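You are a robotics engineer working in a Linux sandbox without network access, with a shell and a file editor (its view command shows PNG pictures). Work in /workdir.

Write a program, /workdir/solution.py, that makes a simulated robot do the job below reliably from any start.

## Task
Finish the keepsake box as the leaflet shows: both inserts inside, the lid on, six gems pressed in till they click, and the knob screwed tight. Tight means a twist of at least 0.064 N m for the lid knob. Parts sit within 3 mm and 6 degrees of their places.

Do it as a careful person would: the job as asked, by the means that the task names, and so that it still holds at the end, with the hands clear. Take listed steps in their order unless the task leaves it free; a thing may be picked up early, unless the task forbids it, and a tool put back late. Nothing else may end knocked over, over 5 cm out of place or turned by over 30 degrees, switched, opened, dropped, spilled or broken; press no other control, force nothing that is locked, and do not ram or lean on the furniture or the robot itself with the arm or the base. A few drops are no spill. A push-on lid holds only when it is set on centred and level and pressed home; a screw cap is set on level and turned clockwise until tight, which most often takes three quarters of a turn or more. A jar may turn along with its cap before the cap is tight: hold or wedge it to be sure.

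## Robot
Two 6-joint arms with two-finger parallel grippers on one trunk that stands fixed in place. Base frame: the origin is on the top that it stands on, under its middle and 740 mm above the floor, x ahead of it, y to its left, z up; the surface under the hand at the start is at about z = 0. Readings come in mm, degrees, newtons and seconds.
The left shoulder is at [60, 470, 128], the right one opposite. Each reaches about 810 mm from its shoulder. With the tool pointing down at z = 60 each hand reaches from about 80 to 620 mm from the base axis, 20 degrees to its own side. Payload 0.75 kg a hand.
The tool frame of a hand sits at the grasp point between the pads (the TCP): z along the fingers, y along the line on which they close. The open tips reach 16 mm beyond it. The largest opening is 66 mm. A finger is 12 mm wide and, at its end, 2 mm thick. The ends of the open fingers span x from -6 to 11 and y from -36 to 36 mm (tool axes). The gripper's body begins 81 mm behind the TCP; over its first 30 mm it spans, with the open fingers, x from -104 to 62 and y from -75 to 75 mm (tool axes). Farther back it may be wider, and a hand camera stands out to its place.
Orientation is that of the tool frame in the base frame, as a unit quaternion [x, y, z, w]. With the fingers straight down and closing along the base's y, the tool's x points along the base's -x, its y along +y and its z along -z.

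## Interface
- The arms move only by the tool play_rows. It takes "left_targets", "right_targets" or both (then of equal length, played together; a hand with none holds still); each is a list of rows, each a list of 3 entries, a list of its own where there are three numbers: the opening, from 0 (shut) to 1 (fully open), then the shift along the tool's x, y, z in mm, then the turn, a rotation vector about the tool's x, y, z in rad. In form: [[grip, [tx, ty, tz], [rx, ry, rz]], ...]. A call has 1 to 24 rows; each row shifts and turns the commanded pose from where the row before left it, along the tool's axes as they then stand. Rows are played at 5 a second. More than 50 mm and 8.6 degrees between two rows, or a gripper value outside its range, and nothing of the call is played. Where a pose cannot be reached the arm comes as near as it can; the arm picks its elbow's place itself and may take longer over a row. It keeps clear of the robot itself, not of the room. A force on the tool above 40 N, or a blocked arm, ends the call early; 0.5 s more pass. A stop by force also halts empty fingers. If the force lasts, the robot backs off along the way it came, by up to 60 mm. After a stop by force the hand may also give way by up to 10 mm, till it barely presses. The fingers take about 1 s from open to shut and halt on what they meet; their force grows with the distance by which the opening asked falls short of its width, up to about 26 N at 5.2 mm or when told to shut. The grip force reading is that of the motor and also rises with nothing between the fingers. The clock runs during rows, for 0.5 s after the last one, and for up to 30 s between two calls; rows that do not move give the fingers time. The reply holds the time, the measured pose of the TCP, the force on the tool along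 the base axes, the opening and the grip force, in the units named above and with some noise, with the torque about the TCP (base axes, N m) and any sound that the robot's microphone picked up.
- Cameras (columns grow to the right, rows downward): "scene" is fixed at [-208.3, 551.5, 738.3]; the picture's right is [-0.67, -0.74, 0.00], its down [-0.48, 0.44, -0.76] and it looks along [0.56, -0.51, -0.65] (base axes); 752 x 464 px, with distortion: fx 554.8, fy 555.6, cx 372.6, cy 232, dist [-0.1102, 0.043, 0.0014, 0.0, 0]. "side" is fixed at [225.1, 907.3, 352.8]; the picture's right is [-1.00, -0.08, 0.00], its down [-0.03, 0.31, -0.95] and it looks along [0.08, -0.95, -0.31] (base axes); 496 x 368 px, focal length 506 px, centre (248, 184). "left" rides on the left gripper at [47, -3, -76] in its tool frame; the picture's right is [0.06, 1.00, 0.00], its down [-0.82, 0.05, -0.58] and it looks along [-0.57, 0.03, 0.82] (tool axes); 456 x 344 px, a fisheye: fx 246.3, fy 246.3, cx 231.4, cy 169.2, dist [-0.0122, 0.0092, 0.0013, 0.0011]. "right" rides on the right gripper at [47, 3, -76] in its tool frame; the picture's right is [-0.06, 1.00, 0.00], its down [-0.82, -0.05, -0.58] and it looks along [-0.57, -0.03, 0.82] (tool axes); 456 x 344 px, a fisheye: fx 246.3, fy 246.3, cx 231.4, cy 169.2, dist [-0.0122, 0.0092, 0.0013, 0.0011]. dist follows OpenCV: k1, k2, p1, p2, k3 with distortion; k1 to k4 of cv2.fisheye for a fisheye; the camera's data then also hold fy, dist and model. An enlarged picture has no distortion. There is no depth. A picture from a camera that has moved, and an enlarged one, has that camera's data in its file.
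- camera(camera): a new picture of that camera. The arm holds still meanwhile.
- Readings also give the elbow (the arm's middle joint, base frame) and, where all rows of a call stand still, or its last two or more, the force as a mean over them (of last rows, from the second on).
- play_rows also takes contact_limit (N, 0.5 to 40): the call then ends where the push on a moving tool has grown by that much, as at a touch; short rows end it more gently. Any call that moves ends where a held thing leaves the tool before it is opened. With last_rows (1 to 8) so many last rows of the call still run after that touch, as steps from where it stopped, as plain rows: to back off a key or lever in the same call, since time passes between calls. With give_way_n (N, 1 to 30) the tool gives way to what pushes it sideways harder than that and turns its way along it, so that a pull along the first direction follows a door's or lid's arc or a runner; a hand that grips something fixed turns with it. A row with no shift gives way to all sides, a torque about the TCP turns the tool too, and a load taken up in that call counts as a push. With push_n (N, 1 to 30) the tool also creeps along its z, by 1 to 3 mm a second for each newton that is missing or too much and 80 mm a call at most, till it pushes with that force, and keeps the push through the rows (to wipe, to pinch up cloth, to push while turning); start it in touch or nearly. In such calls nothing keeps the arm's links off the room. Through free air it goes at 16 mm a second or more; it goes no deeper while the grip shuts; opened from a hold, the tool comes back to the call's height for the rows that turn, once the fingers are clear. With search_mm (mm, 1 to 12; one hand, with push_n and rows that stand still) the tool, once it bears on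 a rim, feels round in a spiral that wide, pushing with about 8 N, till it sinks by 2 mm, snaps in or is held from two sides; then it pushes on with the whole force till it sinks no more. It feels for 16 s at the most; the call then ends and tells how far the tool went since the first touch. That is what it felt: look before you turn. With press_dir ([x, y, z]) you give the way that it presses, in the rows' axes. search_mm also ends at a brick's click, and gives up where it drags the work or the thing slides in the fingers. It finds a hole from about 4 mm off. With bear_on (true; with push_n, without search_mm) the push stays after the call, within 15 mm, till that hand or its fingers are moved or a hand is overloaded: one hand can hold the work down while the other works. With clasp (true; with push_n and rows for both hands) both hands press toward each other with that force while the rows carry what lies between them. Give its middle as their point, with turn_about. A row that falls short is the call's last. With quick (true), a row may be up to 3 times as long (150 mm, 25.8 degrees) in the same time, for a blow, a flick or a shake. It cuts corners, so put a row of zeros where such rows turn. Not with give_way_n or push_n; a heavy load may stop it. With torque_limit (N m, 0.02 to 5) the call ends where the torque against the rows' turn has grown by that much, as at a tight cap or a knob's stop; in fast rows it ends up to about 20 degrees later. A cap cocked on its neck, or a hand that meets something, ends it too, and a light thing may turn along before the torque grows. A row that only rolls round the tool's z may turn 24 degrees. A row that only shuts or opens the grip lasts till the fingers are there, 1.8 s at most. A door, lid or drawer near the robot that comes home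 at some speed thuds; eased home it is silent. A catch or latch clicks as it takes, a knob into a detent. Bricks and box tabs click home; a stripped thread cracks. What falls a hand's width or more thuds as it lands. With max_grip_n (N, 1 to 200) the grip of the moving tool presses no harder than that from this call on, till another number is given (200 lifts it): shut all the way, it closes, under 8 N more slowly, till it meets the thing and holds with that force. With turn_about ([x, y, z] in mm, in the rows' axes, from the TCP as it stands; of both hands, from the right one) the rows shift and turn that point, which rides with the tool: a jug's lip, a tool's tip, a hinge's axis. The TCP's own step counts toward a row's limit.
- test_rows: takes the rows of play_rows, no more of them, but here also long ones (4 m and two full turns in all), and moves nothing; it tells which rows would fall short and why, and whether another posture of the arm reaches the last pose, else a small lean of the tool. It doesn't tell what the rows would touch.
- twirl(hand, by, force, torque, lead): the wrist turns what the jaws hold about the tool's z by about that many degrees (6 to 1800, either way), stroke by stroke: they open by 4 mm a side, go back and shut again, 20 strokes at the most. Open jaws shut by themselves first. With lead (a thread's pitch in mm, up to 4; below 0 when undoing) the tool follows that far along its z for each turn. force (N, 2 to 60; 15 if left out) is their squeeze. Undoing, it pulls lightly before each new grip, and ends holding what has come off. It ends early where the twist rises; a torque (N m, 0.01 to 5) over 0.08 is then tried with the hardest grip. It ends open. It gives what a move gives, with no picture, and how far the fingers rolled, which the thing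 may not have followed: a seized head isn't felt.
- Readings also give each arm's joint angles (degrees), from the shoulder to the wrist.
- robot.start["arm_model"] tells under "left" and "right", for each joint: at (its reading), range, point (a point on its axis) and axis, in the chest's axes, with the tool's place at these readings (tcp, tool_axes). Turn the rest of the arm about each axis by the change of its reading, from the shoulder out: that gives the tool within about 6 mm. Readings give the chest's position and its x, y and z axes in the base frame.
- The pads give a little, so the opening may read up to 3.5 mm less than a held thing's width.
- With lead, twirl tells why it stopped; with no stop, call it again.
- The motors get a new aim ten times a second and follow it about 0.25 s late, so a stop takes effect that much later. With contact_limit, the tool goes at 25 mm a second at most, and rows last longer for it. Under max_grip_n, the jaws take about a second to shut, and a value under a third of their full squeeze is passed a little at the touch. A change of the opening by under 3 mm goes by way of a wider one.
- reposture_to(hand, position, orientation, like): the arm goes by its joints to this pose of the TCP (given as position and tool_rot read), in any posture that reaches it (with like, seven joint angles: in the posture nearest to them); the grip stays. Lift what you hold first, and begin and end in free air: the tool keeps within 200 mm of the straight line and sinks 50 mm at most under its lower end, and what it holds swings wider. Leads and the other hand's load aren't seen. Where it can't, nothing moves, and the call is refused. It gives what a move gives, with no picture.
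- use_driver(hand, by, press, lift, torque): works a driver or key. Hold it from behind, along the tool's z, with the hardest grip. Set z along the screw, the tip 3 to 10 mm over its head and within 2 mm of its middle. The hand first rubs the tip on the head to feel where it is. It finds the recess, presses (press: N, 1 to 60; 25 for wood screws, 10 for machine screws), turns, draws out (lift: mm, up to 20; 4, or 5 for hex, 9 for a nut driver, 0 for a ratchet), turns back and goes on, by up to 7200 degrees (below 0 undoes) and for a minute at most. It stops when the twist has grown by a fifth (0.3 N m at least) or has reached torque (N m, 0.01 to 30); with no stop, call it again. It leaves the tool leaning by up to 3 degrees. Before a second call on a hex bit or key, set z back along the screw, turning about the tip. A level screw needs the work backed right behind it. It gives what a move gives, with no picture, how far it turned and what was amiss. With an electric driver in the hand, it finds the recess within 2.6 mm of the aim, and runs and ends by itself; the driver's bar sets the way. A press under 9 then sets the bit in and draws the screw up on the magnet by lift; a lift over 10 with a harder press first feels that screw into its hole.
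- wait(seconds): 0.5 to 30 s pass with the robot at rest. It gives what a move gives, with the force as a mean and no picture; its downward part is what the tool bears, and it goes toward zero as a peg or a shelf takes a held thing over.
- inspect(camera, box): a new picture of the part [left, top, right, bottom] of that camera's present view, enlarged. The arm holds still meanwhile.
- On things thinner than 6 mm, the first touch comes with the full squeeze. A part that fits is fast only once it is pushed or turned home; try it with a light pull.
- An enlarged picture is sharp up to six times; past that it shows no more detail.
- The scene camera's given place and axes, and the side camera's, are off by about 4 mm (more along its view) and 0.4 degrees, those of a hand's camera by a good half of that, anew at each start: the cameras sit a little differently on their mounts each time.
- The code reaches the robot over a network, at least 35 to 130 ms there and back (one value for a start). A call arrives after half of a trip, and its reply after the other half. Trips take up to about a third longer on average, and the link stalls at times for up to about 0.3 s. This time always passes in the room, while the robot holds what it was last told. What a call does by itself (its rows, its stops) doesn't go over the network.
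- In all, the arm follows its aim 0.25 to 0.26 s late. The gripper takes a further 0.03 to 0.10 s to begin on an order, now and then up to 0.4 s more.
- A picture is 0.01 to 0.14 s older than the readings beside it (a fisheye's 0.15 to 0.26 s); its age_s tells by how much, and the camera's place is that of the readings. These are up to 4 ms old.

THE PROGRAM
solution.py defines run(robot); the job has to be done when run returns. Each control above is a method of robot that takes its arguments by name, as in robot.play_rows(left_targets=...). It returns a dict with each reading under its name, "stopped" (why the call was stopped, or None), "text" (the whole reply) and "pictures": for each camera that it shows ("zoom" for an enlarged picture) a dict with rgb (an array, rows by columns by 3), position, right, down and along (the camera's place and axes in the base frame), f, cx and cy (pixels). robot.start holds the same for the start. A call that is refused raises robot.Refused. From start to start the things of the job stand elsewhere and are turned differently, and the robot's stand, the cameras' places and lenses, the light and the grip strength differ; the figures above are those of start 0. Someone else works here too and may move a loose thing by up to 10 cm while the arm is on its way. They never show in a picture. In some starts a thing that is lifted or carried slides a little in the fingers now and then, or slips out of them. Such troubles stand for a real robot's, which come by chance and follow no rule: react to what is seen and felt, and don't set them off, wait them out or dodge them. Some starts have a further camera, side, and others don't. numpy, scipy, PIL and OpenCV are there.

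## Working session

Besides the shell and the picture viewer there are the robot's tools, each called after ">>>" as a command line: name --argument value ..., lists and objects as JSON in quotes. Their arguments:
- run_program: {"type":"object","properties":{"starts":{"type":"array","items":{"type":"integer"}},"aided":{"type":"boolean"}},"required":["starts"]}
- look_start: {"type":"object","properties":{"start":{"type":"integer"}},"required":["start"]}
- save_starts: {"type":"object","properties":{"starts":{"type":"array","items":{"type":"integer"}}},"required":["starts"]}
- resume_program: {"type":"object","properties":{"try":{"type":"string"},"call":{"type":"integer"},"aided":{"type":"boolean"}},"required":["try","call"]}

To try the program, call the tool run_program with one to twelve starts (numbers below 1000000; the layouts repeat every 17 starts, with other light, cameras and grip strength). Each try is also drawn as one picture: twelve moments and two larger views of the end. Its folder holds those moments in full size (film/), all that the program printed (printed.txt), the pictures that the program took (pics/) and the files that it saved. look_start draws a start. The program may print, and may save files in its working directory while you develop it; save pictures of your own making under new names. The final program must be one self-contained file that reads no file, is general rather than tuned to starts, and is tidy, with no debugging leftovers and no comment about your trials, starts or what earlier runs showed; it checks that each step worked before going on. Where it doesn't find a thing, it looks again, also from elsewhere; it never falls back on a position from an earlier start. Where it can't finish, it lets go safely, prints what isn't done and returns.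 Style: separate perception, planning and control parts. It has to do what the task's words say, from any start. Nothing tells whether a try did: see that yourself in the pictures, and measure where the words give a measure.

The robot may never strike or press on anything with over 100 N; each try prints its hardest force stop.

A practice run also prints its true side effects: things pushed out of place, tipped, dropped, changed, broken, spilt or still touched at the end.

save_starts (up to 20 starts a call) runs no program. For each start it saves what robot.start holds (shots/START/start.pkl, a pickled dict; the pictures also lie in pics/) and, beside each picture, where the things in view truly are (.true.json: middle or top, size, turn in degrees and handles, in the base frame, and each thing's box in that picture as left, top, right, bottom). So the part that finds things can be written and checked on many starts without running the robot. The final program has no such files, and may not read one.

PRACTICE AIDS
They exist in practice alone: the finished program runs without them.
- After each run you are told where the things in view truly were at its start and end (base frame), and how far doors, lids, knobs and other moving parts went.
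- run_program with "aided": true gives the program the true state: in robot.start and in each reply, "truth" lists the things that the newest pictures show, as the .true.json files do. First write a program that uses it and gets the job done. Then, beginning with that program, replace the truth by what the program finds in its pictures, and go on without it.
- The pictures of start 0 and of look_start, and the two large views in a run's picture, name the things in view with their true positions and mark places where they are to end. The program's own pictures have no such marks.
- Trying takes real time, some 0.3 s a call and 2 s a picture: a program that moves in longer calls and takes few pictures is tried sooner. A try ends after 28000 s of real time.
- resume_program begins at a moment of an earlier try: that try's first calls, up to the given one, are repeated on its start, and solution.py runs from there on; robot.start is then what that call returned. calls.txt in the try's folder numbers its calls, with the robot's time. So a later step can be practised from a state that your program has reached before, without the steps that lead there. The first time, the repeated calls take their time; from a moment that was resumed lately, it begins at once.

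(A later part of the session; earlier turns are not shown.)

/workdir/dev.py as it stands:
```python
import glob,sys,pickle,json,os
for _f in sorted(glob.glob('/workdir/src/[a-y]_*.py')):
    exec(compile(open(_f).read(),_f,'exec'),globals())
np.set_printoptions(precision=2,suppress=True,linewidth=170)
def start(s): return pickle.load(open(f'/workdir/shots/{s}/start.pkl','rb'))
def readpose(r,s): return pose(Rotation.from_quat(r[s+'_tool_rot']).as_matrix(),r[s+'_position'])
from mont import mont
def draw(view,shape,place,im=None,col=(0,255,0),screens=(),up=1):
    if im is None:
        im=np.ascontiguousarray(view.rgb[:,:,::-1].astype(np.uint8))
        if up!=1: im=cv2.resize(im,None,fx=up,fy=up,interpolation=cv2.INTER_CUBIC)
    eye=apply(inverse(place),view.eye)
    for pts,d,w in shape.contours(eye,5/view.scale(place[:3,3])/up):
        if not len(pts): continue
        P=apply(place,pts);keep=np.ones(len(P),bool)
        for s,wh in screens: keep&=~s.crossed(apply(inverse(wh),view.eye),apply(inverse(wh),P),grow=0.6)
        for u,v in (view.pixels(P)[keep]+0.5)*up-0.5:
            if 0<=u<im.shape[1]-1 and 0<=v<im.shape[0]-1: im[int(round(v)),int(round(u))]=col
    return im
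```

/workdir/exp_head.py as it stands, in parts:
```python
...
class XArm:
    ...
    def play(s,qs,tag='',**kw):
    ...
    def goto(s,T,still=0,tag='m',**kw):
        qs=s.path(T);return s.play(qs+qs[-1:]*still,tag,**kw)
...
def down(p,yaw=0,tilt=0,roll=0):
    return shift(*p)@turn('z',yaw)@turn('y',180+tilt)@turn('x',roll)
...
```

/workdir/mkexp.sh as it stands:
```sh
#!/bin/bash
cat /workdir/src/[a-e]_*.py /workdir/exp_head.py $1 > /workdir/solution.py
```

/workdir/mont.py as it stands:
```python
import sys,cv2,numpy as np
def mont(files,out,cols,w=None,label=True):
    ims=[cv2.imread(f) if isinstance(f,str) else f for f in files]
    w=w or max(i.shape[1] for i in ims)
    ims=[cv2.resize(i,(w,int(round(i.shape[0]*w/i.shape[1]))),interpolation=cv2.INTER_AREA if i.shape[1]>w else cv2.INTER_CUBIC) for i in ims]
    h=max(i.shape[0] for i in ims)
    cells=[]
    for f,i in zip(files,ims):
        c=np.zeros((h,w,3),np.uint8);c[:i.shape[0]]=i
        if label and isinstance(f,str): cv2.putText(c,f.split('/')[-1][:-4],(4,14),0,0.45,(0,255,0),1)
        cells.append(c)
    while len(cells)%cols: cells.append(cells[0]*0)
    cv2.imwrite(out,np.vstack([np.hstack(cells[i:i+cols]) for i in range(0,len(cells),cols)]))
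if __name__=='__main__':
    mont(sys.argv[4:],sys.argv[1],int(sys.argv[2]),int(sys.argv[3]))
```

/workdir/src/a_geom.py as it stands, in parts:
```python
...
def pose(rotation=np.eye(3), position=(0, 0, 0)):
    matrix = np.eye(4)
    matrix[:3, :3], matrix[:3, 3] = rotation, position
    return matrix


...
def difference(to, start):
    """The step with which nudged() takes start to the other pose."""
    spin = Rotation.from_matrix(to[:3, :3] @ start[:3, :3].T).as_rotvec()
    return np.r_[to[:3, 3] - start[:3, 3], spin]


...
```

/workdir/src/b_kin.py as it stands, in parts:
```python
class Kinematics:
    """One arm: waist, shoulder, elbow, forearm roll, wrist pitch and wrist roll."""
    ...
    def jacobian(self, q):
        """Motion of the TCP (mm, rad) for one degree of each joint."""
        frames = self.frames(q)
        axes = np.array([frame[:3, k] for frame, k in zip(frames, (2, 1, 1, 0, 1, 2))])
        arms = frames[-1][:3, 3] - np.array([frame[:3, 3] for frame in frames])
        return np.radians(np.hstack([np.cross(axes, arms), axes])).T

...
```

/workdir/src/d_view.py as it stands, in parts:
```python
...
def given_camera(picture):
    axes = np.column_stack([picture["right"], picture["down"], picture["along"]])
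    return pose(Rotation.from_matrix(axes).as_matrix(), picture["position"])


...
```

View /workdir/start0/pics/000_scene.png

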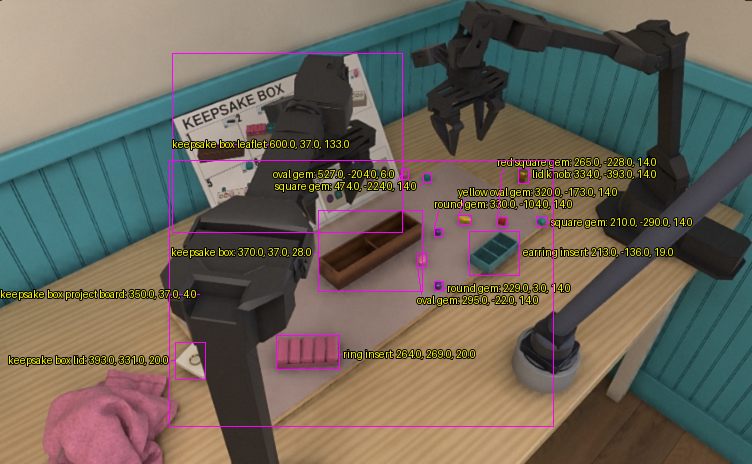

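```bash
cd /workdir; cat shots/0/pics/000_scene.true.json | head -c 2500; echo; cat shots/0/pics/000_left.json; python3 -c "
from dev import *
s=start(0);print([k for k in s]);print(s['text'][:1500])
L=pickle.load(open('runs/006_start12/log.pkl','rb'))
print(L[3]['r'].keys());print(L[3]['r']['text'])
e=[e for e in L if e.get('pic')][0];print(e['r'].keys());print(e['r']['text']);print({k:v for k,v in e['r']['pictures'][list(e['r']['pictures'])[0]].items() if k!='rgb'})
"
```

```text
{"time_s": 0.0, "things": [{"name": "ring insert", "centre": [264.0, 269.0, 20.0], "size": [96.0, 46.0, 24.0], "yaw": -128.0, "tilt": 0, "foot_top_z": [8.0, 32.0], "box": [276, 335, 339, 369]}, {"name": "earring insert", "centre": [213.0, -136.0, 19.0], "size": [96.0, 46.0, 22.0], "yaw": 92.0, "tilt": 0, "foot_top_z": [8.0, 30.0], "box": [469, 231, 519, 275]}, {"name": "keepsake box lid", "centre": [393.0, 331.0, 20.0], "size": [210.0, 58.0, 23.0], "yaw": 109.0, "tilt": 0, "foot_top_z": [8.0, 31.0], "box": [175, 342, 205, 379]}, {"name": "oval gem", "centre": [527.0, -204.0, 6.0], "size": [16.0, 27.0, 13.0], "yaw": -135.0, "tilt": 0, "foot_top_z": [0.0, 13.0], "box": [401, 169, 408, 179]}, {"name": "oval gem", "centre": [295.0, -22.0, 14.0], "size": [16.0, 27.0, 13.0], "yaw": 38.0, "tilt": 0, "foot_top_z": [8.0, 21.0], "box": [417, 253, 426, 266]}, {"name": "square gem", "centre": [210.0, -290.0, 14.0], "size": [16.0, 16.0, 13.0], "yaw": -93.0, "tilt": 0, "foot_top_z": [8.0, 21.0], "box": [536, 216, 547, 226]}, {"name": "square gem", "centre": [474.0, -224.0, 14.0], "size": [16.0, 16.0, 13.0], "yaw": -24.0, "tilt": 0, "foot_top_z": [8.0, 21.0], "box": [423, 173, 431, 182]}, {"name": "round gem", "centre": [229.0, 3.0, 14.0], "size": [15.0, 15.0, 13.0], "yaw": -153.0, "tilt": 0, "foot_top_z":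 [8.0, 21.0], "box": [434, 281, 443, 290]}, {"name": "round gem", "centre": [330.0, -104.0, 14.0], "size": [15.0, 15.0, 13.0], "yaw": -132.0, "tilt": 0, "foot_top_z": [8.0, 21.0], "box": [434, 228, 442, 236]}, {"name": "lid knob", "centre": [334.0, -393.0, 14.0], "size": [24.0, 24.0, 29.0], "yaw": -29.0, "tilt": 0, "foot_top_z": [0.0, 29.0], "box": [518, 168, 528, 183]}, {"name": "yellow oval gem", "centre": [320.0, -173.0, 14.0], "size": [16.0, 27.0, 13.0], "yaw": -70.0, "tilt": 0, "foot_top_z": [8.0, 21.0], "box": [458, 215, 471, 224]}, {"name": "keepsake box", "centre": [370.0, 37.0, 28.0], "size": [210.0, 58.0, 40.0], "yaw": -90.0, "tilt": 0, "foot_top_z": [8.0, 48.0], "box": [318, 210, 422, 291]}, {"name": "red square gem", "centre": [265.0, -228.0, 14.0], "size": [16.0, 16.0, 13.0], "yaw": -70.0, "tilt": 0, "foot_top_z": [8.0, 21.0], "box": [497, 217, 507, 226]}, {"name": "keepsake box project board", "centre": [350.0, 37.0, 4.0], "size": [720.0, 300.0, 8.0], "yaw": -90.0, "tilt": 0, "foot_top_z": [0.0, 8.0], "box": [169, 160, 553, 426]}, {"name": "keepsake box leaflet", "centre": [600.0, 37.0, 133.0], "size": [420.0, 193.0, 265.0], "yaw": -90.0, "tilt": 0, "foot_
{"position": [254.3, 183.6, 327.5], "right": [-0.0556, 0.9984, 0.0172], "down": [0.825, 0.0363, 0.564], "along": [0.5624, 0.0456, -0.8256], "f": 246.3, "cx": 231.4, "cy": 169.2, "fy": 246.3, "dist": [-0.0122, 0.0092, 0.0013, 0.0011], "model": "fisheye", "age_s": 0.153}['stopped', 'text', 'time', 'left_position', 'left_tool_rot', 'left_wrist_force', 'left_moment', 'left_grip_width', 'left_grip_force', 'left_joint angles', 'left_elbow', 'right_position', 'right_tool_rot', 'right_wrist_force', 'right_moment', 'right_grip_width', 'right_grip_force', 'right_joint angles', 'right_elbow', 'chest position', 'chest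 axes', 'pictures', 'arm_model']
time: 0.0
left_position: [301.3, 186.3, 251.7]
left_tool_rot: [0.002, 1.0, 0.008, -0.007]
left_wrist_force: [0.3, -0.4, -0.4]
left_moment: [0.0, 0.0, 0.01]
left_grip_width: 66.0
left_grip_force: 0.0
left_joint angles: [49.6, 3.5, 0.0, 81.2, 0.0, 96.5, 49.4]
left_elbow: [110.0, 410.9, 423.9]
right_position: [275.2, -84.3, 263.1]
right_tool_rot: [-0.003, 1.0, -0.01, -0.006]
right_wrist_force: [0.1, -0.7, 0.1]
right_moment: [-0.02, 0.01, 0.02]
right_grip_width: 66.0
right_grip_force: 0.0
right_joint angles: [60.8, 19.2, 0.0, 57.1, 0.1, 105.0, 60.4]
right_elbow: [135.8, -334.8, 392.1]
chest position: [-0.1, 0.1, 128.1]
chest axes: [[1.0, 0.0, 0.0], [0.0, 1.0, 0.0], [0.0, 0.0, 1.0]]
dict_keys(['stopped', 'text', 'time', 'left_position', 'left_tool_rot', 'left_wrist_force', 'left_mean force', 'left_moment', 'left_grip_width', 'left_grip_force', 'left_joint angles', 'left_elbow', 'right_position', 'right_tool_rot', 'right_wrist_force', 'right_mean force', 'right_moment', 'right_grip_width', 'right_grip_force', 'right_joint angles', 'right_elbow', "left joints allow a turn about the tool's z of", 'chest position', 'chest axes', 'truth'])
time: 7.8
left_position: [301.1, 61.3, 149.7]
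left_tool_rot: [-0.001, 1.0, 0.004, 0.003]
left_wrist_force: [-3.0, 6.9, -1.7]
left_mean force: [-2.93, 6.18, -1.79]
left_moment: [-0.08, 0.02, -0.16]
left_grip_width: 66.1
left_grip_force: 0.0
left_joint angles: [59.7, 24.0, 0.0, 71.4, -0.5, 84.8, 59.8]
left_elbow: [148.9, 318.0, 378.1]
right_position: [300.0, -329.3, 199.7]
right_tool_rot: [0.0, 1.0, 0.003, -0.001]
right_wrist_force: [5.6, 4.2, 2.7]
right_mean force: [5.62, 4.7, 2.49]
right_moment: [-0.05, 0.06, -0.06]
right_grip_width: 66.1
right_grip_force: 0.1
right_joint angles: [30.0, -15.0, 0.0, 111.5, 0.5, 83.4, 29.9]
right_elbow: [43.1, -480.0, 433.0]
left joints allow a turn about the tool's z of: [230.0, -110.0]
chest position: [0.0, -0.2, 128.1]
chest axes: [[1.0, 0.0, 0.0], [0.0, 1.0, 0.0], [0.0, 0.0, 1.0]]
dict_keys(['stopped', 'text', '2.18 times; it has an f, cx and cy of its own', 'truth', 'pictures'])
2.18 times; it has an f, cx and cy of its own
{'position': array([252.6,  60.2, 213.1]), 'right': array([-0.09,  0.99,  0.04]), 'down': array([0.84, 0.05, 0.54]), 'along': array([ 0.54,  0.08, -0.84]), 'f': 536.3, 'cx': 231.5, 'cy': 275.6, 'age_s': 0.198}
```

```bash
cd /workdir; python3 mont.py v/a.png 3 640 shots/{1,4,6,8,9,11,12,14,16}/pics/000_scene.png
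```

```text
(no output)
```

View /workdir/v/a.png

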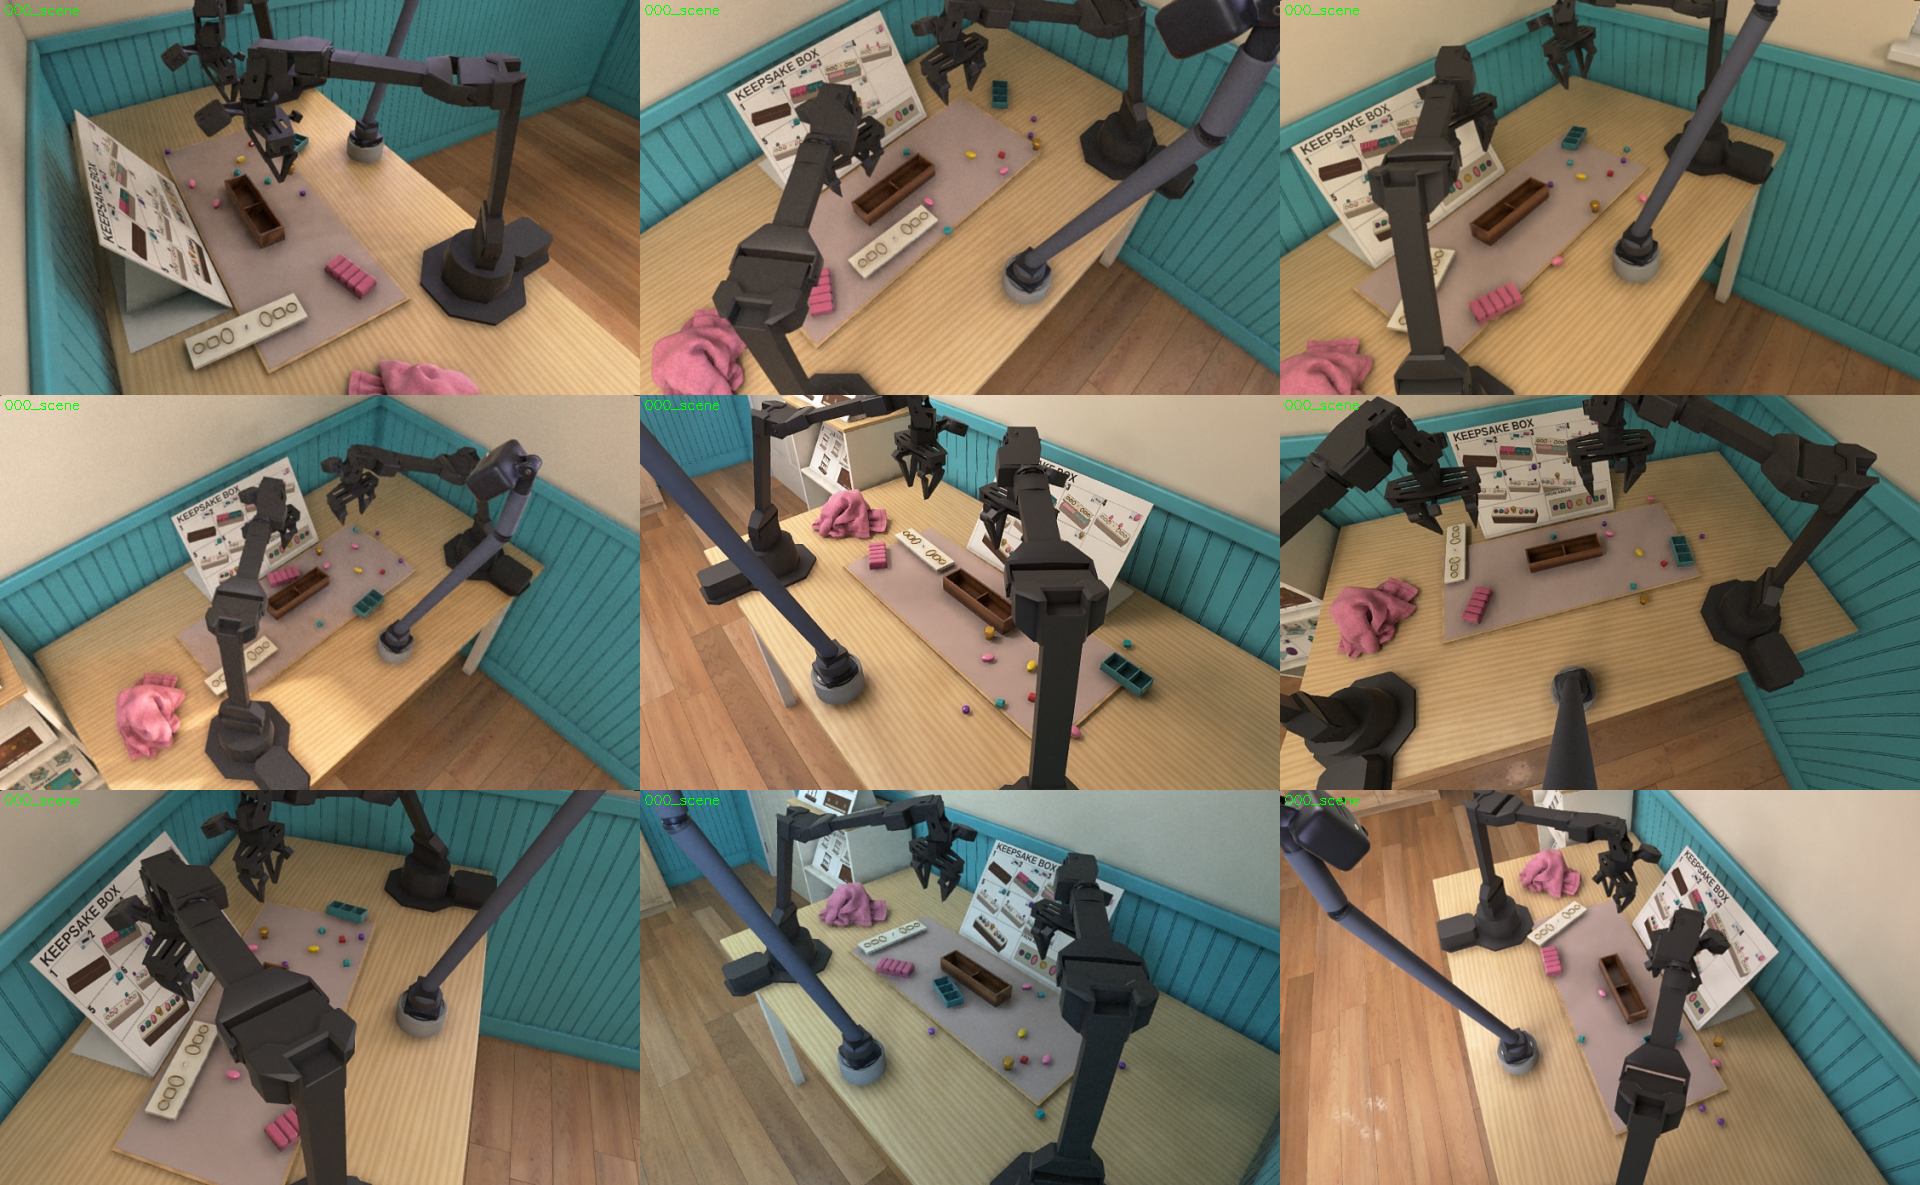

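```bash
cd /workdir; python3 mont.py v/a.png 4 456 shots/{1,8,14,16}/pics/000_left.png shots/{1,8,14,16}/pics/000_right.png shots/{1,8,14,16}/pics/000_side.png
```

```text
(no output)
```

View /workdir/v/a.png

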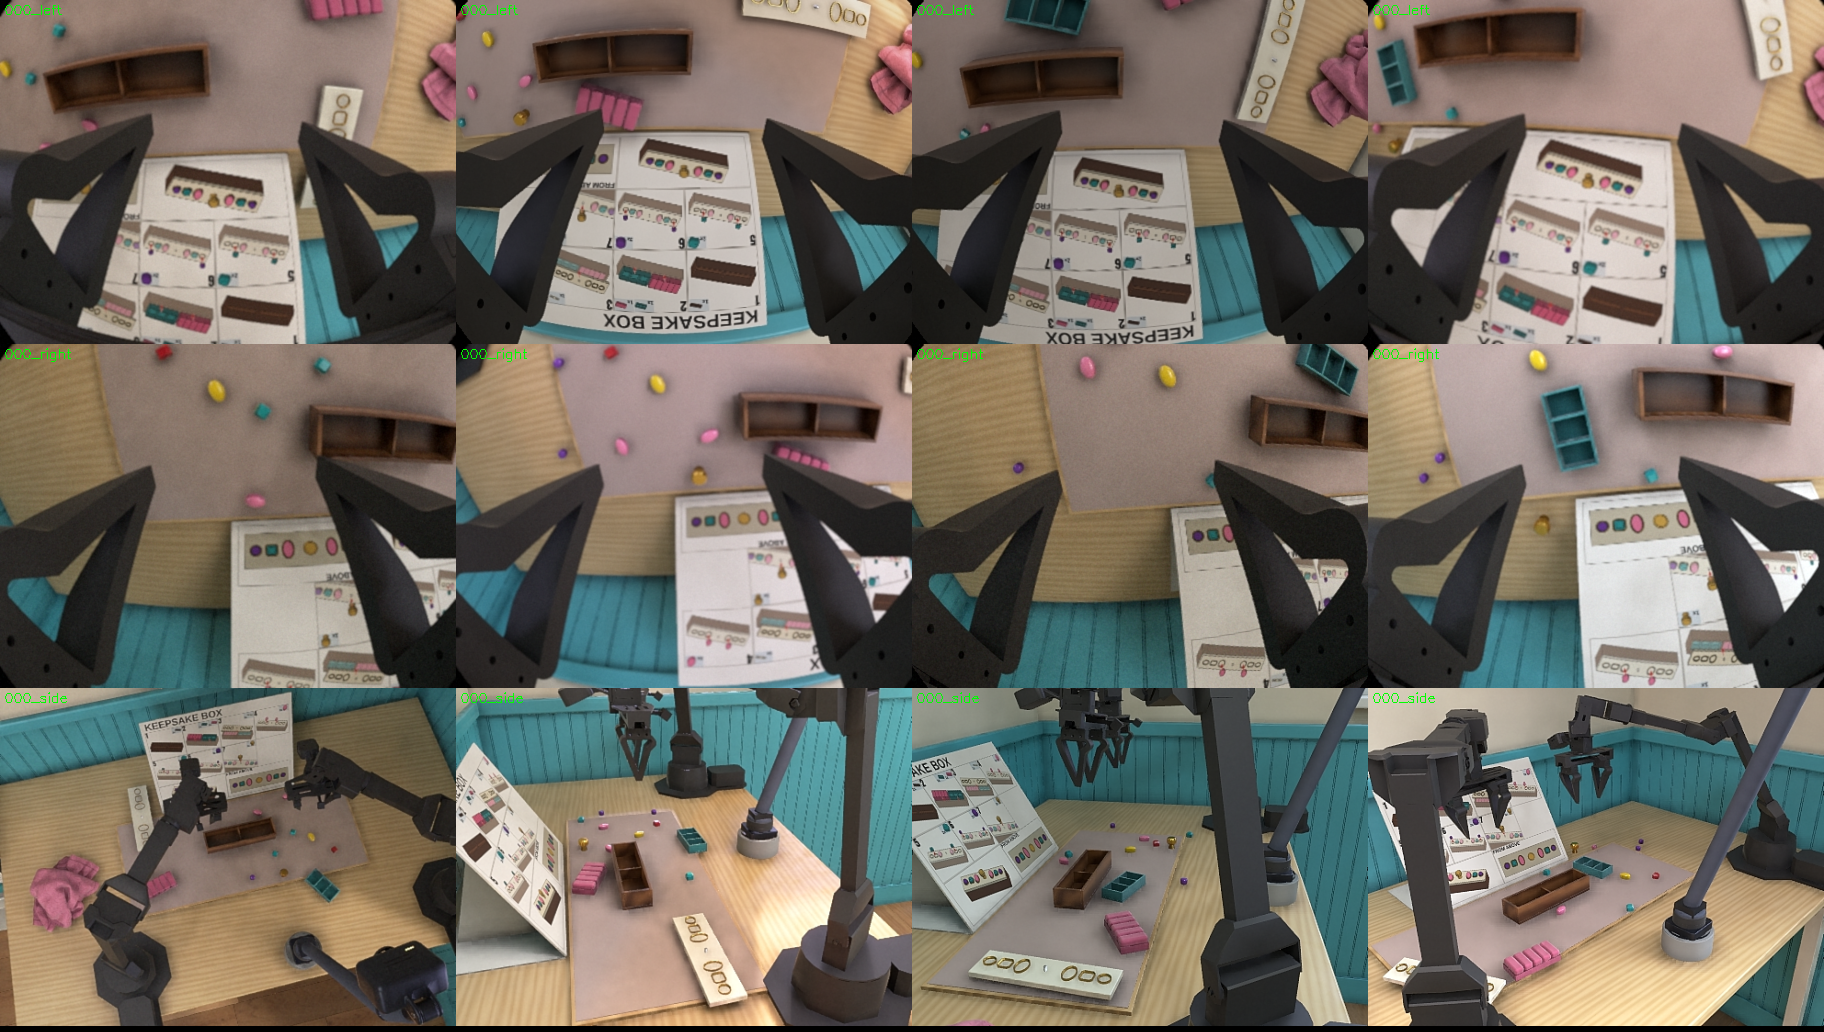

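```bash
cd /workdir; cat > e3.py <<'EOF'
def main(robot):
    L=XArm(robot,'left');R=XArm(robot,'right')
    for A,p in((L,[340,20,110]),(R,[300,-200,80])):
      A.goto(down(p),still=2);q0=A.cq.copy()
      S=np.array([1,1,-1,1,1,1.])
      for t in np.r_[np.arange(0,2.01,.2),np.arange(1.8,-2.01,-.2),np.arange(-1.8,1,.2)]:
          A.play([q0+S*t],tag='ramp')
      for i in range(3): A.play([A.cq]*10,tag='ramp')
      A.goto(down([280,np.sign(p[1])*300,200]))
EOF
./mkexp.sh e3.py
```

```text
(no output)
```

>>> run_program --starts '[1,2]' --aided true

```text
start 1: the program ran to its end; ended at 97 s after 100 calls; force stops 0; side effects: none; picture: runs/008_start1/film.png
truly, at the start (base frame, mm): ring insert middle [278.0, 351.0, 20.0], turned 105.0 degrees; earring insert middle [167.0, -109.0, 16.0], turned 33.0 degrees; keepsake box lid middle [499.0, 360.0, 20.0], turned -1.0 degrees; oval gem middle [435.0, 14.0, 14.0], turned -30.0 degrees; oval gem middle [465.0, -88.0, 14.0], turned -12.0 degrees; square gem middle [294.0, -3.0, 14.0], turned 54.0 degrees; square gem middle [348.0, -74.0, 14.0], turned 145.0 degrees; round gem middle [239.0, 81.0, 14.0], turned 105.0 degrees; round gem middle [484.0, -263.0, 14.0], turned 2.0 degrees; lid knob middle [227.0, -10.0, 22.0], turned -21.0 degrees; yellow oval gem middle [320.0, -123.0, 14.0], turned -70.0 degrees; keepsake box middle [370.0, 87.0, 28.0], turned -90.0 degrees; red square gem middle [265.0, -178.0, 14.0], turned -70.0 degrees; keepsake box project board middle [350.0, 87.0, 4.0], turned -90.0 degrees; keepsake box leaflet middle [600.0, 87.0, 133.0], turned -90.0 degrees
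truly, at the end (base frame, mm): ring insert middle [278.0, 351.0, 20.0], turned 105.0 degrees; earring insert middle [167.0, -109.0, 16.0], turned 33.0 degrees; keepsake box lid middle [499.0, 360.0, 20.0], turned -1.0 degrees; oval gem middle [435.0, 14.0, 14.0], turned -30.0 degrees; oval gem middle [465.0, -88.0, 14.0], turned -12.0 degrees; square gem middle [294.0, -3.0, 14.0], turned 54.0 degrees; square gem middle [348.0, -74.0, 14.0], turned 145.0 degrees; round gem middle [239.0, 81.0, 14.0], turned 105.0 degrees; round gem middle [484.0, -263.0, 14.0], turned 2.0 degrees; lid knob middle [227.0, -10.0, 22.0], turned -21.0 degrees; red square gem middle [265.0, -178.0, 14.0], turned -70.0 degrees; yellow oval gem middle [320.0, -123.0, 14.0], turned -70.0 degrees; keepsake box middle [370.0, 87.0, 28.0], turned -90.0 degrees; keepsake box project board middle [350.0, 87.0, 4.0], turned -90.0 degrees; pink t-shirt middle [326.0, 626.0, 32.0], its own corners (two of the hem, then the upper outer ends) [[241.0, 612.0, 2.0], [318.0, 630.0, 1.0], [374.0, 528.0, 1.0], [269.0, 700.0, 1.0]], the middle of its top edge [416.0, 599.0, 2.0], 20% lying open; keepsake box leaflet middle [600.0, 87.0, 133.0], turned -90.0 degrees

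start 2: the program ran to its end; ended at 101 s after 100 calls; force stops 0; side effects: none; picture: runs/008_start2/film.png
truly, at the start (base frame, mm): ring insert middle [224.0, 361.0, 20.0], turned 116.0 degrees; earring insert middle [186.0, -42.0, 19.0], turned 149.0 degrees; keepsake box lid middle [356.0, 384.0, 20.0], turned -74.0 degrees; oval gem middle [207.0, 269.0, 14.0], turned -180.0 degrees; oval gem middle [281.0, -292.0, 6.0], turned -41.0 degrees; square gem middle [96.0, -134.0, 6.0], turned 106.0 degrees; square gem middle [431.0, -258.0, 14.0], turned 49.0 degrees; round gem middle [421.0, 181.0, 14.0], turned 112.0 degrees; round gem middle [460.0, -185.0, 6.0], turned -171.0 degrees; lid knob middle [110.0, 87.0, 14.0], turned 93.0 degrees; keepsake box middle [320.0, 87.0, 28.0], turned -90.0 degrees; yellow oval gem middle [270.0, -123.0, 14.0], turned -70.0 degrees; keepsake box project board middle [300.0, 87.0, 4.0], turned -90.0 degrees; red square gem middle [215.0, -178.0, 14.0], turned -70.0 degrees; keepsake box leaflet middle [555.0, 90.0, 133.0], turned -91.0 degrees
truly, at the end (base frame, mm): ring insert middle [224.0, 361.0, 20.0], turned 116.0 degrees; earring insert middle [186.0, -42.0, 19.0], turned 149.0 degrees; keepsake box lid middle [356.0, 384.0, 20.0], turned -74.0 degrees; oval gem middle [207.0, 269.0, 14.0], turned -180.0 degrees; oval gem middle [281.0, -292.0, 6.0], turned -41.0 degrees; square gem middle [96.0, -134.0, 6.0], turned 106.0 degrees; square gem middle [431.0, -258.0, 14.0], turned 49.0 degrees; round gem middle [421.0, 181.0, 14.0], turned 112.0 degrees; round gem middle [460.0, -185.0, 6.0], turned -171.0 degrees; lid knob middle [110.0, 87.0, 14.0], turned 93.0 degrees;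 red square gem middle [215.0, -178.0, 14.0], turned -70.0 degrees; yellow oval gem middle [270.0, -123.0, 14.0], turned -70.0 degrees; keepsake box middle [320.0, 87.0, 28.0], turned -90.0 degrees; keepsake box project board middle [300.0, 87.0, 4.0], turned -90.0 degrees; keepsake box leaflet middle [555.0, 90.0, 133.0], turned -91.0 degrees; pink t-shirt middle [276.0, 627.0, 32.0], its own corners (two of the hem, then the upper outer ends) [[190.0, 612.0, 2.0], [267.0, 631.0, 1.0], [324.0, 528.0, 1.0], [219.0, 700.0, 1.0]], the middle of its top edge [365.0, 599.0, 2.0], 20% lying open
```

```bash
cd /workdir; python3 -c "import matplotlib; print(matplotlib.__version__)"; cat > plot.py <<'EOF'
import cv2,numpy as np
COL=[(200,0,0),(0,140,0),(0,0,220),(200,0,200),(0,150,200),(0,0,0),(120,120,0)]
def plot(series,title='',size=(420,320),xl=None,yl=None,dots=True):
    W,H=size;im=np.full((H,W,3),255,np.uint8)
    X=np.concatenate([np.asarray(s[0],float) for s in series]);Y=np.concatenate([np.asarray(s[1],float) for s in series])
    xl=xl or (X.min(),X.max()+1e-6);yl=yl or (Y.min()-1e-3,Y.max()+1e-3)
    f=lambda x,y:(int(45+(x-xl[0])/(xl[1]-xl[0])*(W-55)),int(H-22-(y-yl[0])/(yl[1]-yl[0])*(H-45)))
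    for v in np.linspace(*yl,5):
        cv2.line(im,f(xl[0],v),f(xl[1],v),(225,225,225));cv2.putText(im,'%.2f'%v,(0,f(0,v)[1]+4),0,.38,(0,0,0))
    for v in np.linspace(*xl,5):
        cv2.line(im,f(v,yl[0]),f(v,yl[1]),(225,225,225));cv2.putText(im,'%.1f'%v,(f(v,0)[0]-12,H-6),0,.38,(0,0,0))
    for k,(x,y) in enumerate(series):
        P=[f(a,b) for a,b in zip(x,y)]
        for a,b in zip(P,P[1:]): cv2.line(im,a,b,COL[k%7],1,cv2.LINE_AA)
        if dots:
            for a in P: cv2.circle(im,a,2,COL[k%7],-1)
    cv2.putText(im,title,(50,14),0,.5,(0,0,0));return im
EOF
cat > t13.py <<'EOF'
from dev import *
from plot import plot
S=[]
for s in (1,2):
    L=pickle.load(open(f'runs/008_start{s}/log.pkl','rb'))
    for side in('left','right'):
        E=[e for e in L if e['tag']=='ramp' and e['side']==side]
        c=np.array([e['cq'] for e in E]);q=np.array([e['q'] for e in E]);S.append((c-c[0],q-c[0]));print(c[0])
mont([plot([(c[:,j],q[:,j]) for c,q in S],'joint %d'%j,size=(560,460),xl=(-2,2),yl=(-2,2)) for j in range(6)],'v/a.png',3,560)
EOF
python3 t13.py
```

```text
[-58.12  37.7   55.98  -0.    86.32 -58.12]
[ 48.38   6.93 110.66  -0.    62.41  48.38]
[-58.1   37.74  55.98  -0.    86.28 -58.1 ]
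[ 48.35   6.97 110.66  -0.    62.37  48.35]Traceback (most recent call last):
  File "<string>", line 1, in <module>
    import matplotlib; print(matplotlib.__version__)
    ^^^^^^^^^^^^^^^^^
ModuleNotFoundError: No module named 'matplotlib'
```

View /workdir/v/a.png

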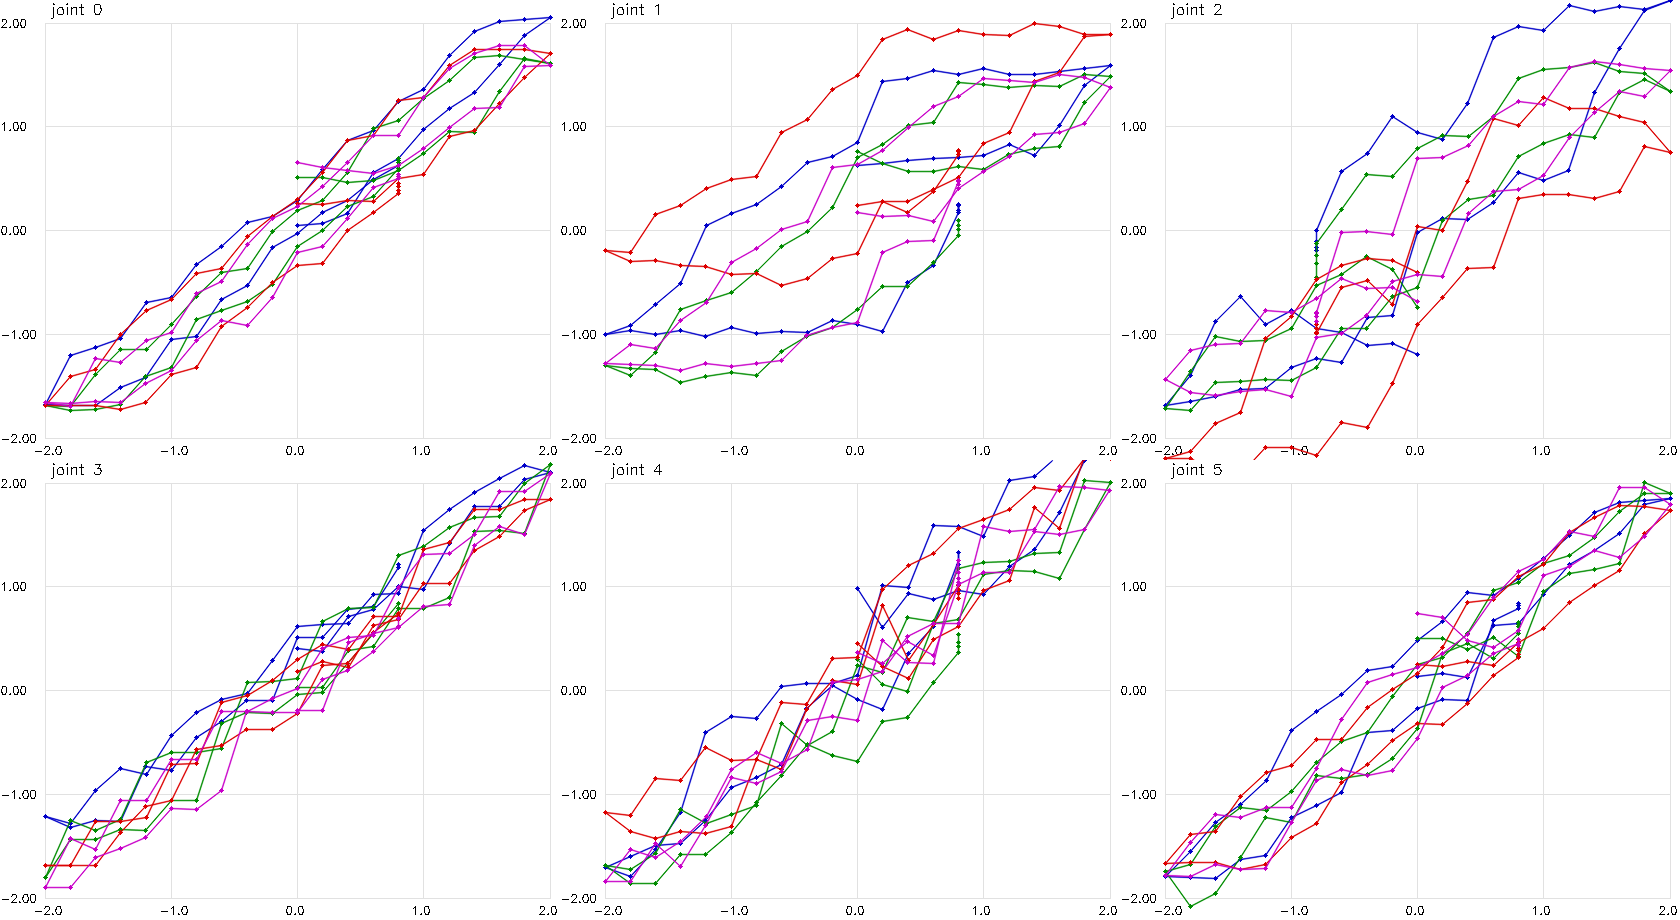

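```bash
cd /workdir; cat > t14.py <<'EOF'
from dev import *
from plot import plot
S=[]
for s in (1,2):
    L=pickle.load(open(f'runs/008_start{s}/log.pkl','rb'))
    for side in('left','right'):
        k=Kinematics(start(s),side)
        E=[e for e in L if e['tag']=='ramp' and e['side']==side]
        c=np.array([e['cq'] for e in E]);q=np.array([e['q'] for e in E])
        tau=np.array([np.degrees(k.jacobian(e['q'])).T@np.r_[np.array(e['r'][side+'_wrist_force'])/1000,e['r'][side+'_moment']] for e in E])
        S.append((c-q,tau))
        print([np.polyfit((c-q)[:,j],tau[:,j],1).round(2).tolist() for j in range(6)])
mont([plot([(c[:,j],q[:,j]) for c,q in S],'joint %d'%j,size=(560,460)) for j in range(6)],'v/a.png',3,560)
EOF
python3 t14.py
```

```text
[[-0.8, -0.08], [0.69, 0.54], [-2.8, -0.53], [-0.52, -0.21], [1.02, 0.16], [-0.32, -0.03]]
[[-0.76, -0.02], [0.24, 0.27], [-4.93, -0.62], [-0.93, -0.15], [3.11, -0.66], [-0.29, -0.01]]
[[-0.86, 0.01], [0.81, 0.68], [-4.61, 1.95], [-1.05, -0.11], [4.19, 0.96], [-0.39, 0.01]]
[[-0.67, -0.0], [0.23, 0.22], [-5.52, 0.13], [-0.91, -0.01], [0.98, 0.04], [-0.31, 0.0]]
```

View /workdir/v/a.png

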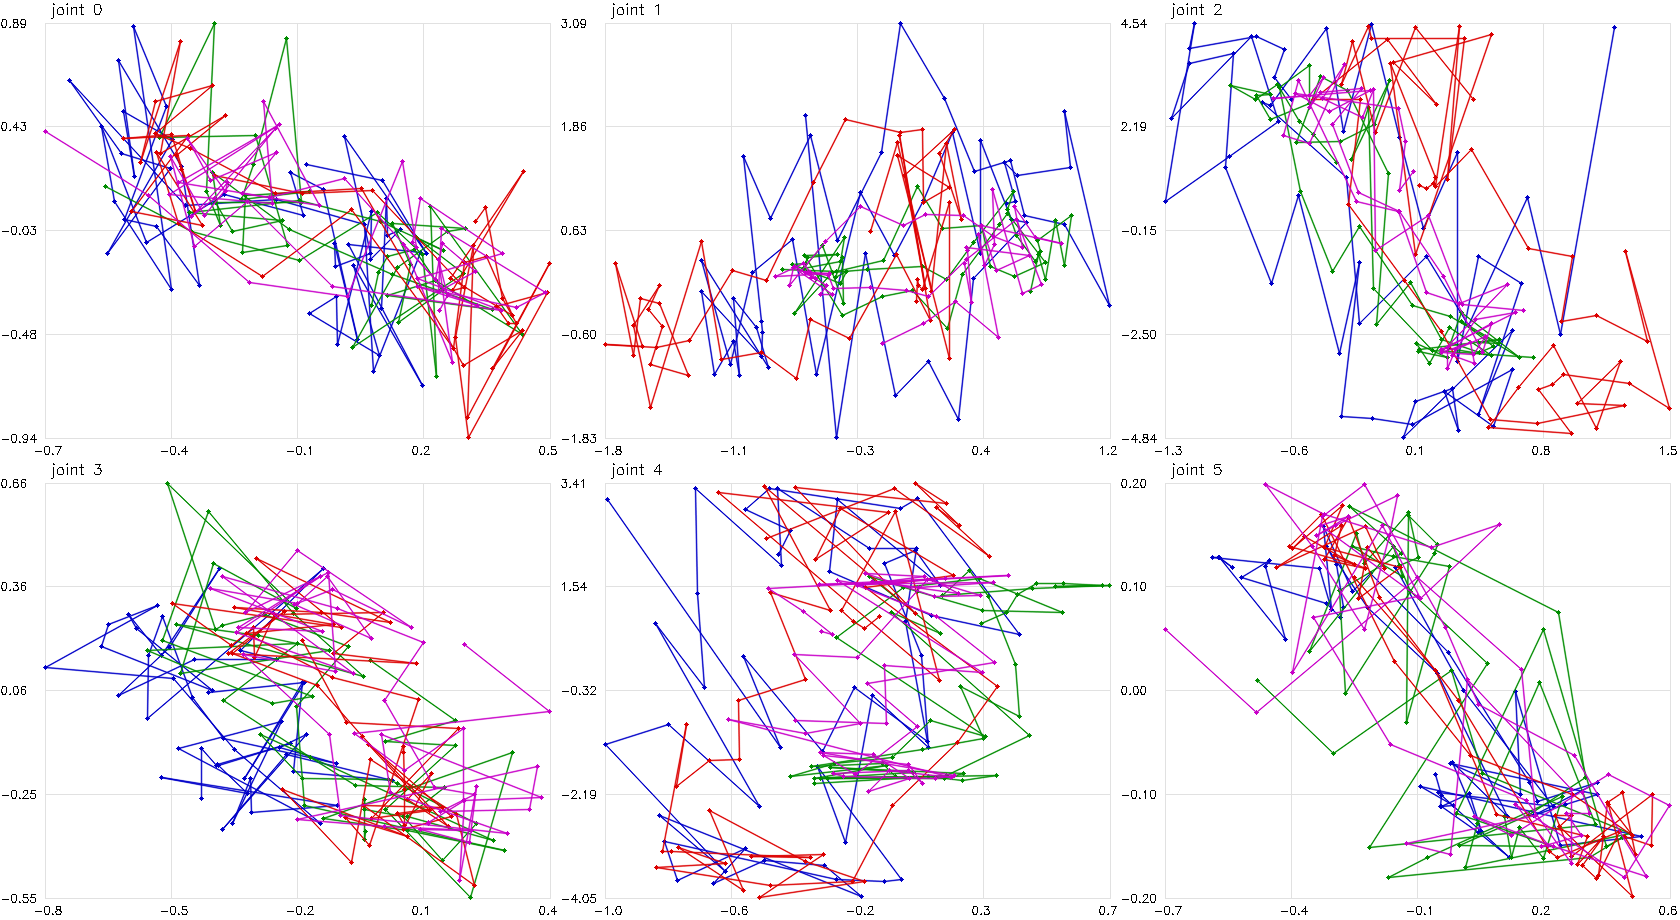

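```bash
cd /workdir; ls runs/006_start12 runs/006_start12/pics | head -30; head -c 1200 runs/006_start12/calls.txt; cat > t15.py <<'EOF'
from dev import *
def Mnom(side):
    s=1 if side=='left' else -1
    return pose(Rotation.from_matrix(np.array([[s*0.06,0.9982,0],[-0.8166,s*0.0492,-0.5751],[-0.574,s*0.0343,0.8181]]).T).as_matrix(),[47,-s*2.8,-75.6])
for run in('005_start0','006_start12'):
  L=pickle.load(open(f'runs/{run}/log.pkl','rb'))
  for side in('left','right'):
    A=[];B=[]
    for e in L:
        if e.get('pic') and e['side']==side:
            p=list(e['r']['pictures'].values())[0];G=given_camera(p);T=readpose(e['last'],side);C=T@Mnom(side)
            d=difference(G,C)
            if np.abs(d[:3]).max()>20: continue
            d[3:]=np.degrees(d[3:]);A.append(d);B.append(np.r_[T[:3,:3].T@d[:3],T[:3,:3].T@d[3:]])
    if A: print(run,side,len(A),'\n base',np.mean(A,0),np.std(A,0),'\n tool',np.mean(B,0),np.std(B,0))
for s in range(17):
    st=start(s);o=[]
    for side in('left','right'):
        d=difference(given_camera(st['pictures'][side]),readpose(st,side)@Mnom(side));d[3:]=np.degrees(d[3:]);o.append(d)
    print(s,*o, st['pictures']['left']['f'],st['pictures']['left']['cx'],st['pictures']['left']['rgb'].shape)
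EOF
python3 t15.py
```

```text
runs/006_start12:
calls.txt
film
film.png
log.pkl
pics
printed.txt
solution.py

runs/006_start12/pics:
000_left.json
000_left.png
000_right.json
000_right.png
000_scene.json
000_scene.png
000_side.json
000_side.png
097_zoom.json
097_zoom.png
100_zoom.json
100_zoom.png
102_zoom.json
102_zoom.png
104_zoom.json
104_zoom.png
106_zoom.json
106_zoom.png
109_zoom.json
109_zoom.png
1 2.8 s play_rows
2 5.3 s play_rows
3 6.5 s play_rows
4 7.8 s play_rows
5 9.0 s play_rows
6 10.2 s play_rows
7 11.5 s play_rows
8 12.7 s play_rows
9 13.9 s play_rows
10 15.2 s play_rows
11 16.4 s play_rows
12 17.7 s play_rows
13 18.9 s play_rows
14 20.1 s play_rows
15 21.4 s play_rows
16 22.6 s play_rows
17 23.9 s play_rows
18 25.1 s play_rows
19 26.3 s play_rows
20 27.6 s play_rows
21 28.8 s play_rows
22 30.1 s play_rows
23 31.3 s play_rows
24 32.5 s play_rows
25 33.8 s play_rows
26 35.0 s play_rows
27 36.3 s play_rows
28 37.5 s play_rows
29 38.8 s play_rows
30 40.0 s play_rows
31 41.2 s play_rows
32 42.5 s play_rows
33 43.7 s play_rows
34 45.0 s play_rows
35 46.2 s play_rows
36 47.4 s play_rows
37 48.7 s play_rows
38 49.9 s play_rows
39 51.2 s play_rows
40 52.4 s play_rows
41 53.6 s play_rows
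42 54.9 s play_rows
43 56.1 s play_rows
44 57.4 s play_rows
45 58.6 s play_rows
46 59.9 s play_rows
47 61.1 s play_rows
48 62.3 s play_rows
49 63.6 s play_rows
50 64.8 s play_rows
51 66.1 s play_rows
52 67.3 s play_rows
53 68.5 s play_rows
54 69.8 s play_rows
55 71.0 s play_rows
56 72.3 s play_rows
57 74.7 s play_rows
58 77.1 s play_rows
59 79.6 s play_rows
60 82.0 s play_rows
61 84.5 s play005_start0 left 26 
 base [-0.93  1.33 -0.15  0.04  0.05 -0.05] [0.15 0.16 0.14 0.04 0.05 0.05] 
 tool [ 0.69 -0.27 -0.04  0.    0.02  0.05] [1.18 0.79 0.38 0.07 0.06 0.05]
005_start0 right 37 
 base [ 0.63 -0.06  0.18  0.03  0.05 -0.04] [0.2  0.19 0.17 0.05 0.05 0.04] 
 tool [-0.22 -0.22 -0.22 -0.02  0.03  0.04] [0.31 0.5  0.22 0.05 0.06 0.04]
006_start12 left 18 
 base [-1.19  1.28 -0.13  0.03  0.04 -0.06] [0.15 0.16 0.07 0.04 0.04 0.05] 
 tool [ 1.14  0.57 -0.04  0.02  0.04  0.06] [0.32 1.12 0.34 0.05 0.04 0.05]
006_start12 right 25 
 base [ 0.74  0.01  0.09  0.02  0.06 -0.02] [0.16 0.19 0.17 0.04 0.05 0.04] 
 tool [-0.43 -0.25 -0.04 -0.04  0.04  0.02] [0.43 0.41 0.21 0.05 0.06 0.04]
0 [-1.05  1.13 -0.4   0.03  0.02 -0.01] [ 0.61  0.06  0.31  0.08  0.07 -0.  ] 246.3 231.4 (344, 456, 3)
1 [ 1.1  -0.02 -0.2   0.16 -0.04  0.03] [-0.18 -0.54 -0.11  0.12 -0.04 -0.04] 246.3 231.4 (344, 456, 3)
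2 [ 0.1   1.63 -0.41 -0.06  0.   -0.05] [ 0.46 -0.49  0.09 -0.05 -0.06 -0.05] 246.3 231.4 (344, 456, 3)
3 [ 0.46 -1.21 -0.09  0.01 -0.02  0.16] [-0.44  0.17  0.29  0.   -0.02  0.2 ] 246.3 231.4 (344, 456, 3)
4 [-0.14 -1.51 -0.29 -0.08 -0.02  0.03] [-0.19  0.47 -0.21 -0.05  0.02 -0.01] 246.3 231.4 (344, 456, 3)
5 [-0.65  1.23 -0.28 -0.06 -0.1  -0.07] [ 0.71 -0.03  0.18 -0.05 -0.03 -0.04] 246.3 231.4 (344, 456, 3)
6 [-0.44  1.09  0.01 -0.05 -0.03 -0.08] [ 0.5  -0.33  0.29  0.04 -0.05  0.02] 246.3 231.4 (344, 456, 3)
7 [-0.17  0.9   0.07  0.03  0.16  0.  ] [ 0.51  0.01 -0.12 -0.    0.05 -0.1 ] 246.3 231.4 (344, 456, 3)
8 [-0.25  0.83  0.2  -0.02  0.02  0.11] [ 0.52 -0.24  0.11 -0.02  0.01  0.16] 246.3 231.4 (344, 456, 3)
9 [ 0.21  1.23 -0.21  0.03  0.16  0.  ] [ 0.56 -0.59  0.21  0.1   0.12 -0.06] 246.3 231.4 (344, 456, 3)
10 [ 0.43 -1.44 -0.32  0.07 -0.03  0.03] [-0.66  0.08  0.18 -0.08 -0.11  0.01] 246.3 231.4 (344, 456, 3)
11 [-0.85 -1.12  0.11 -0.18  0.03  0.01] [ 0.11  0.47  0.09 -0.09  0.07  0.09] 246.3 231.4 (344, 456, 3)
12 [-1.2   1.38 -0.2   0.02 -0.02  0.03] [ 0.71 -0.25  0.02  0.04 -0.03  0.05] 246.3 231.4 (344, 456, 3)
13 [-1.04  1.29 -0.19  0.09  0.01  0.05] [ 0.5   0.12 -0.2   0.1  -0.05  0.05] 246.3 231.4 (344, 456, 3)
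14 [ 1.25 -0.02 -0.29 -0.01 -0.1   0.01] [-0.4  -0.18  0.2   0.02 -0.08  0.03] 246.3 231.4 (344, 456, 3)
15 [-0.91 -0.73  0.2  -0.12  0.07 -0.03] [-0.08  0.36  0.01 -0.15  0.02 -0.01] 246.3 231.4 (344, 456, 3)
16 [-0.45 -1.62 -0.19 -0.04 -0.1   0.03] [-0.19  0.46  0.01  0.04  0.04  0.04] 246.3 231.4 (344, 456, 3)
```

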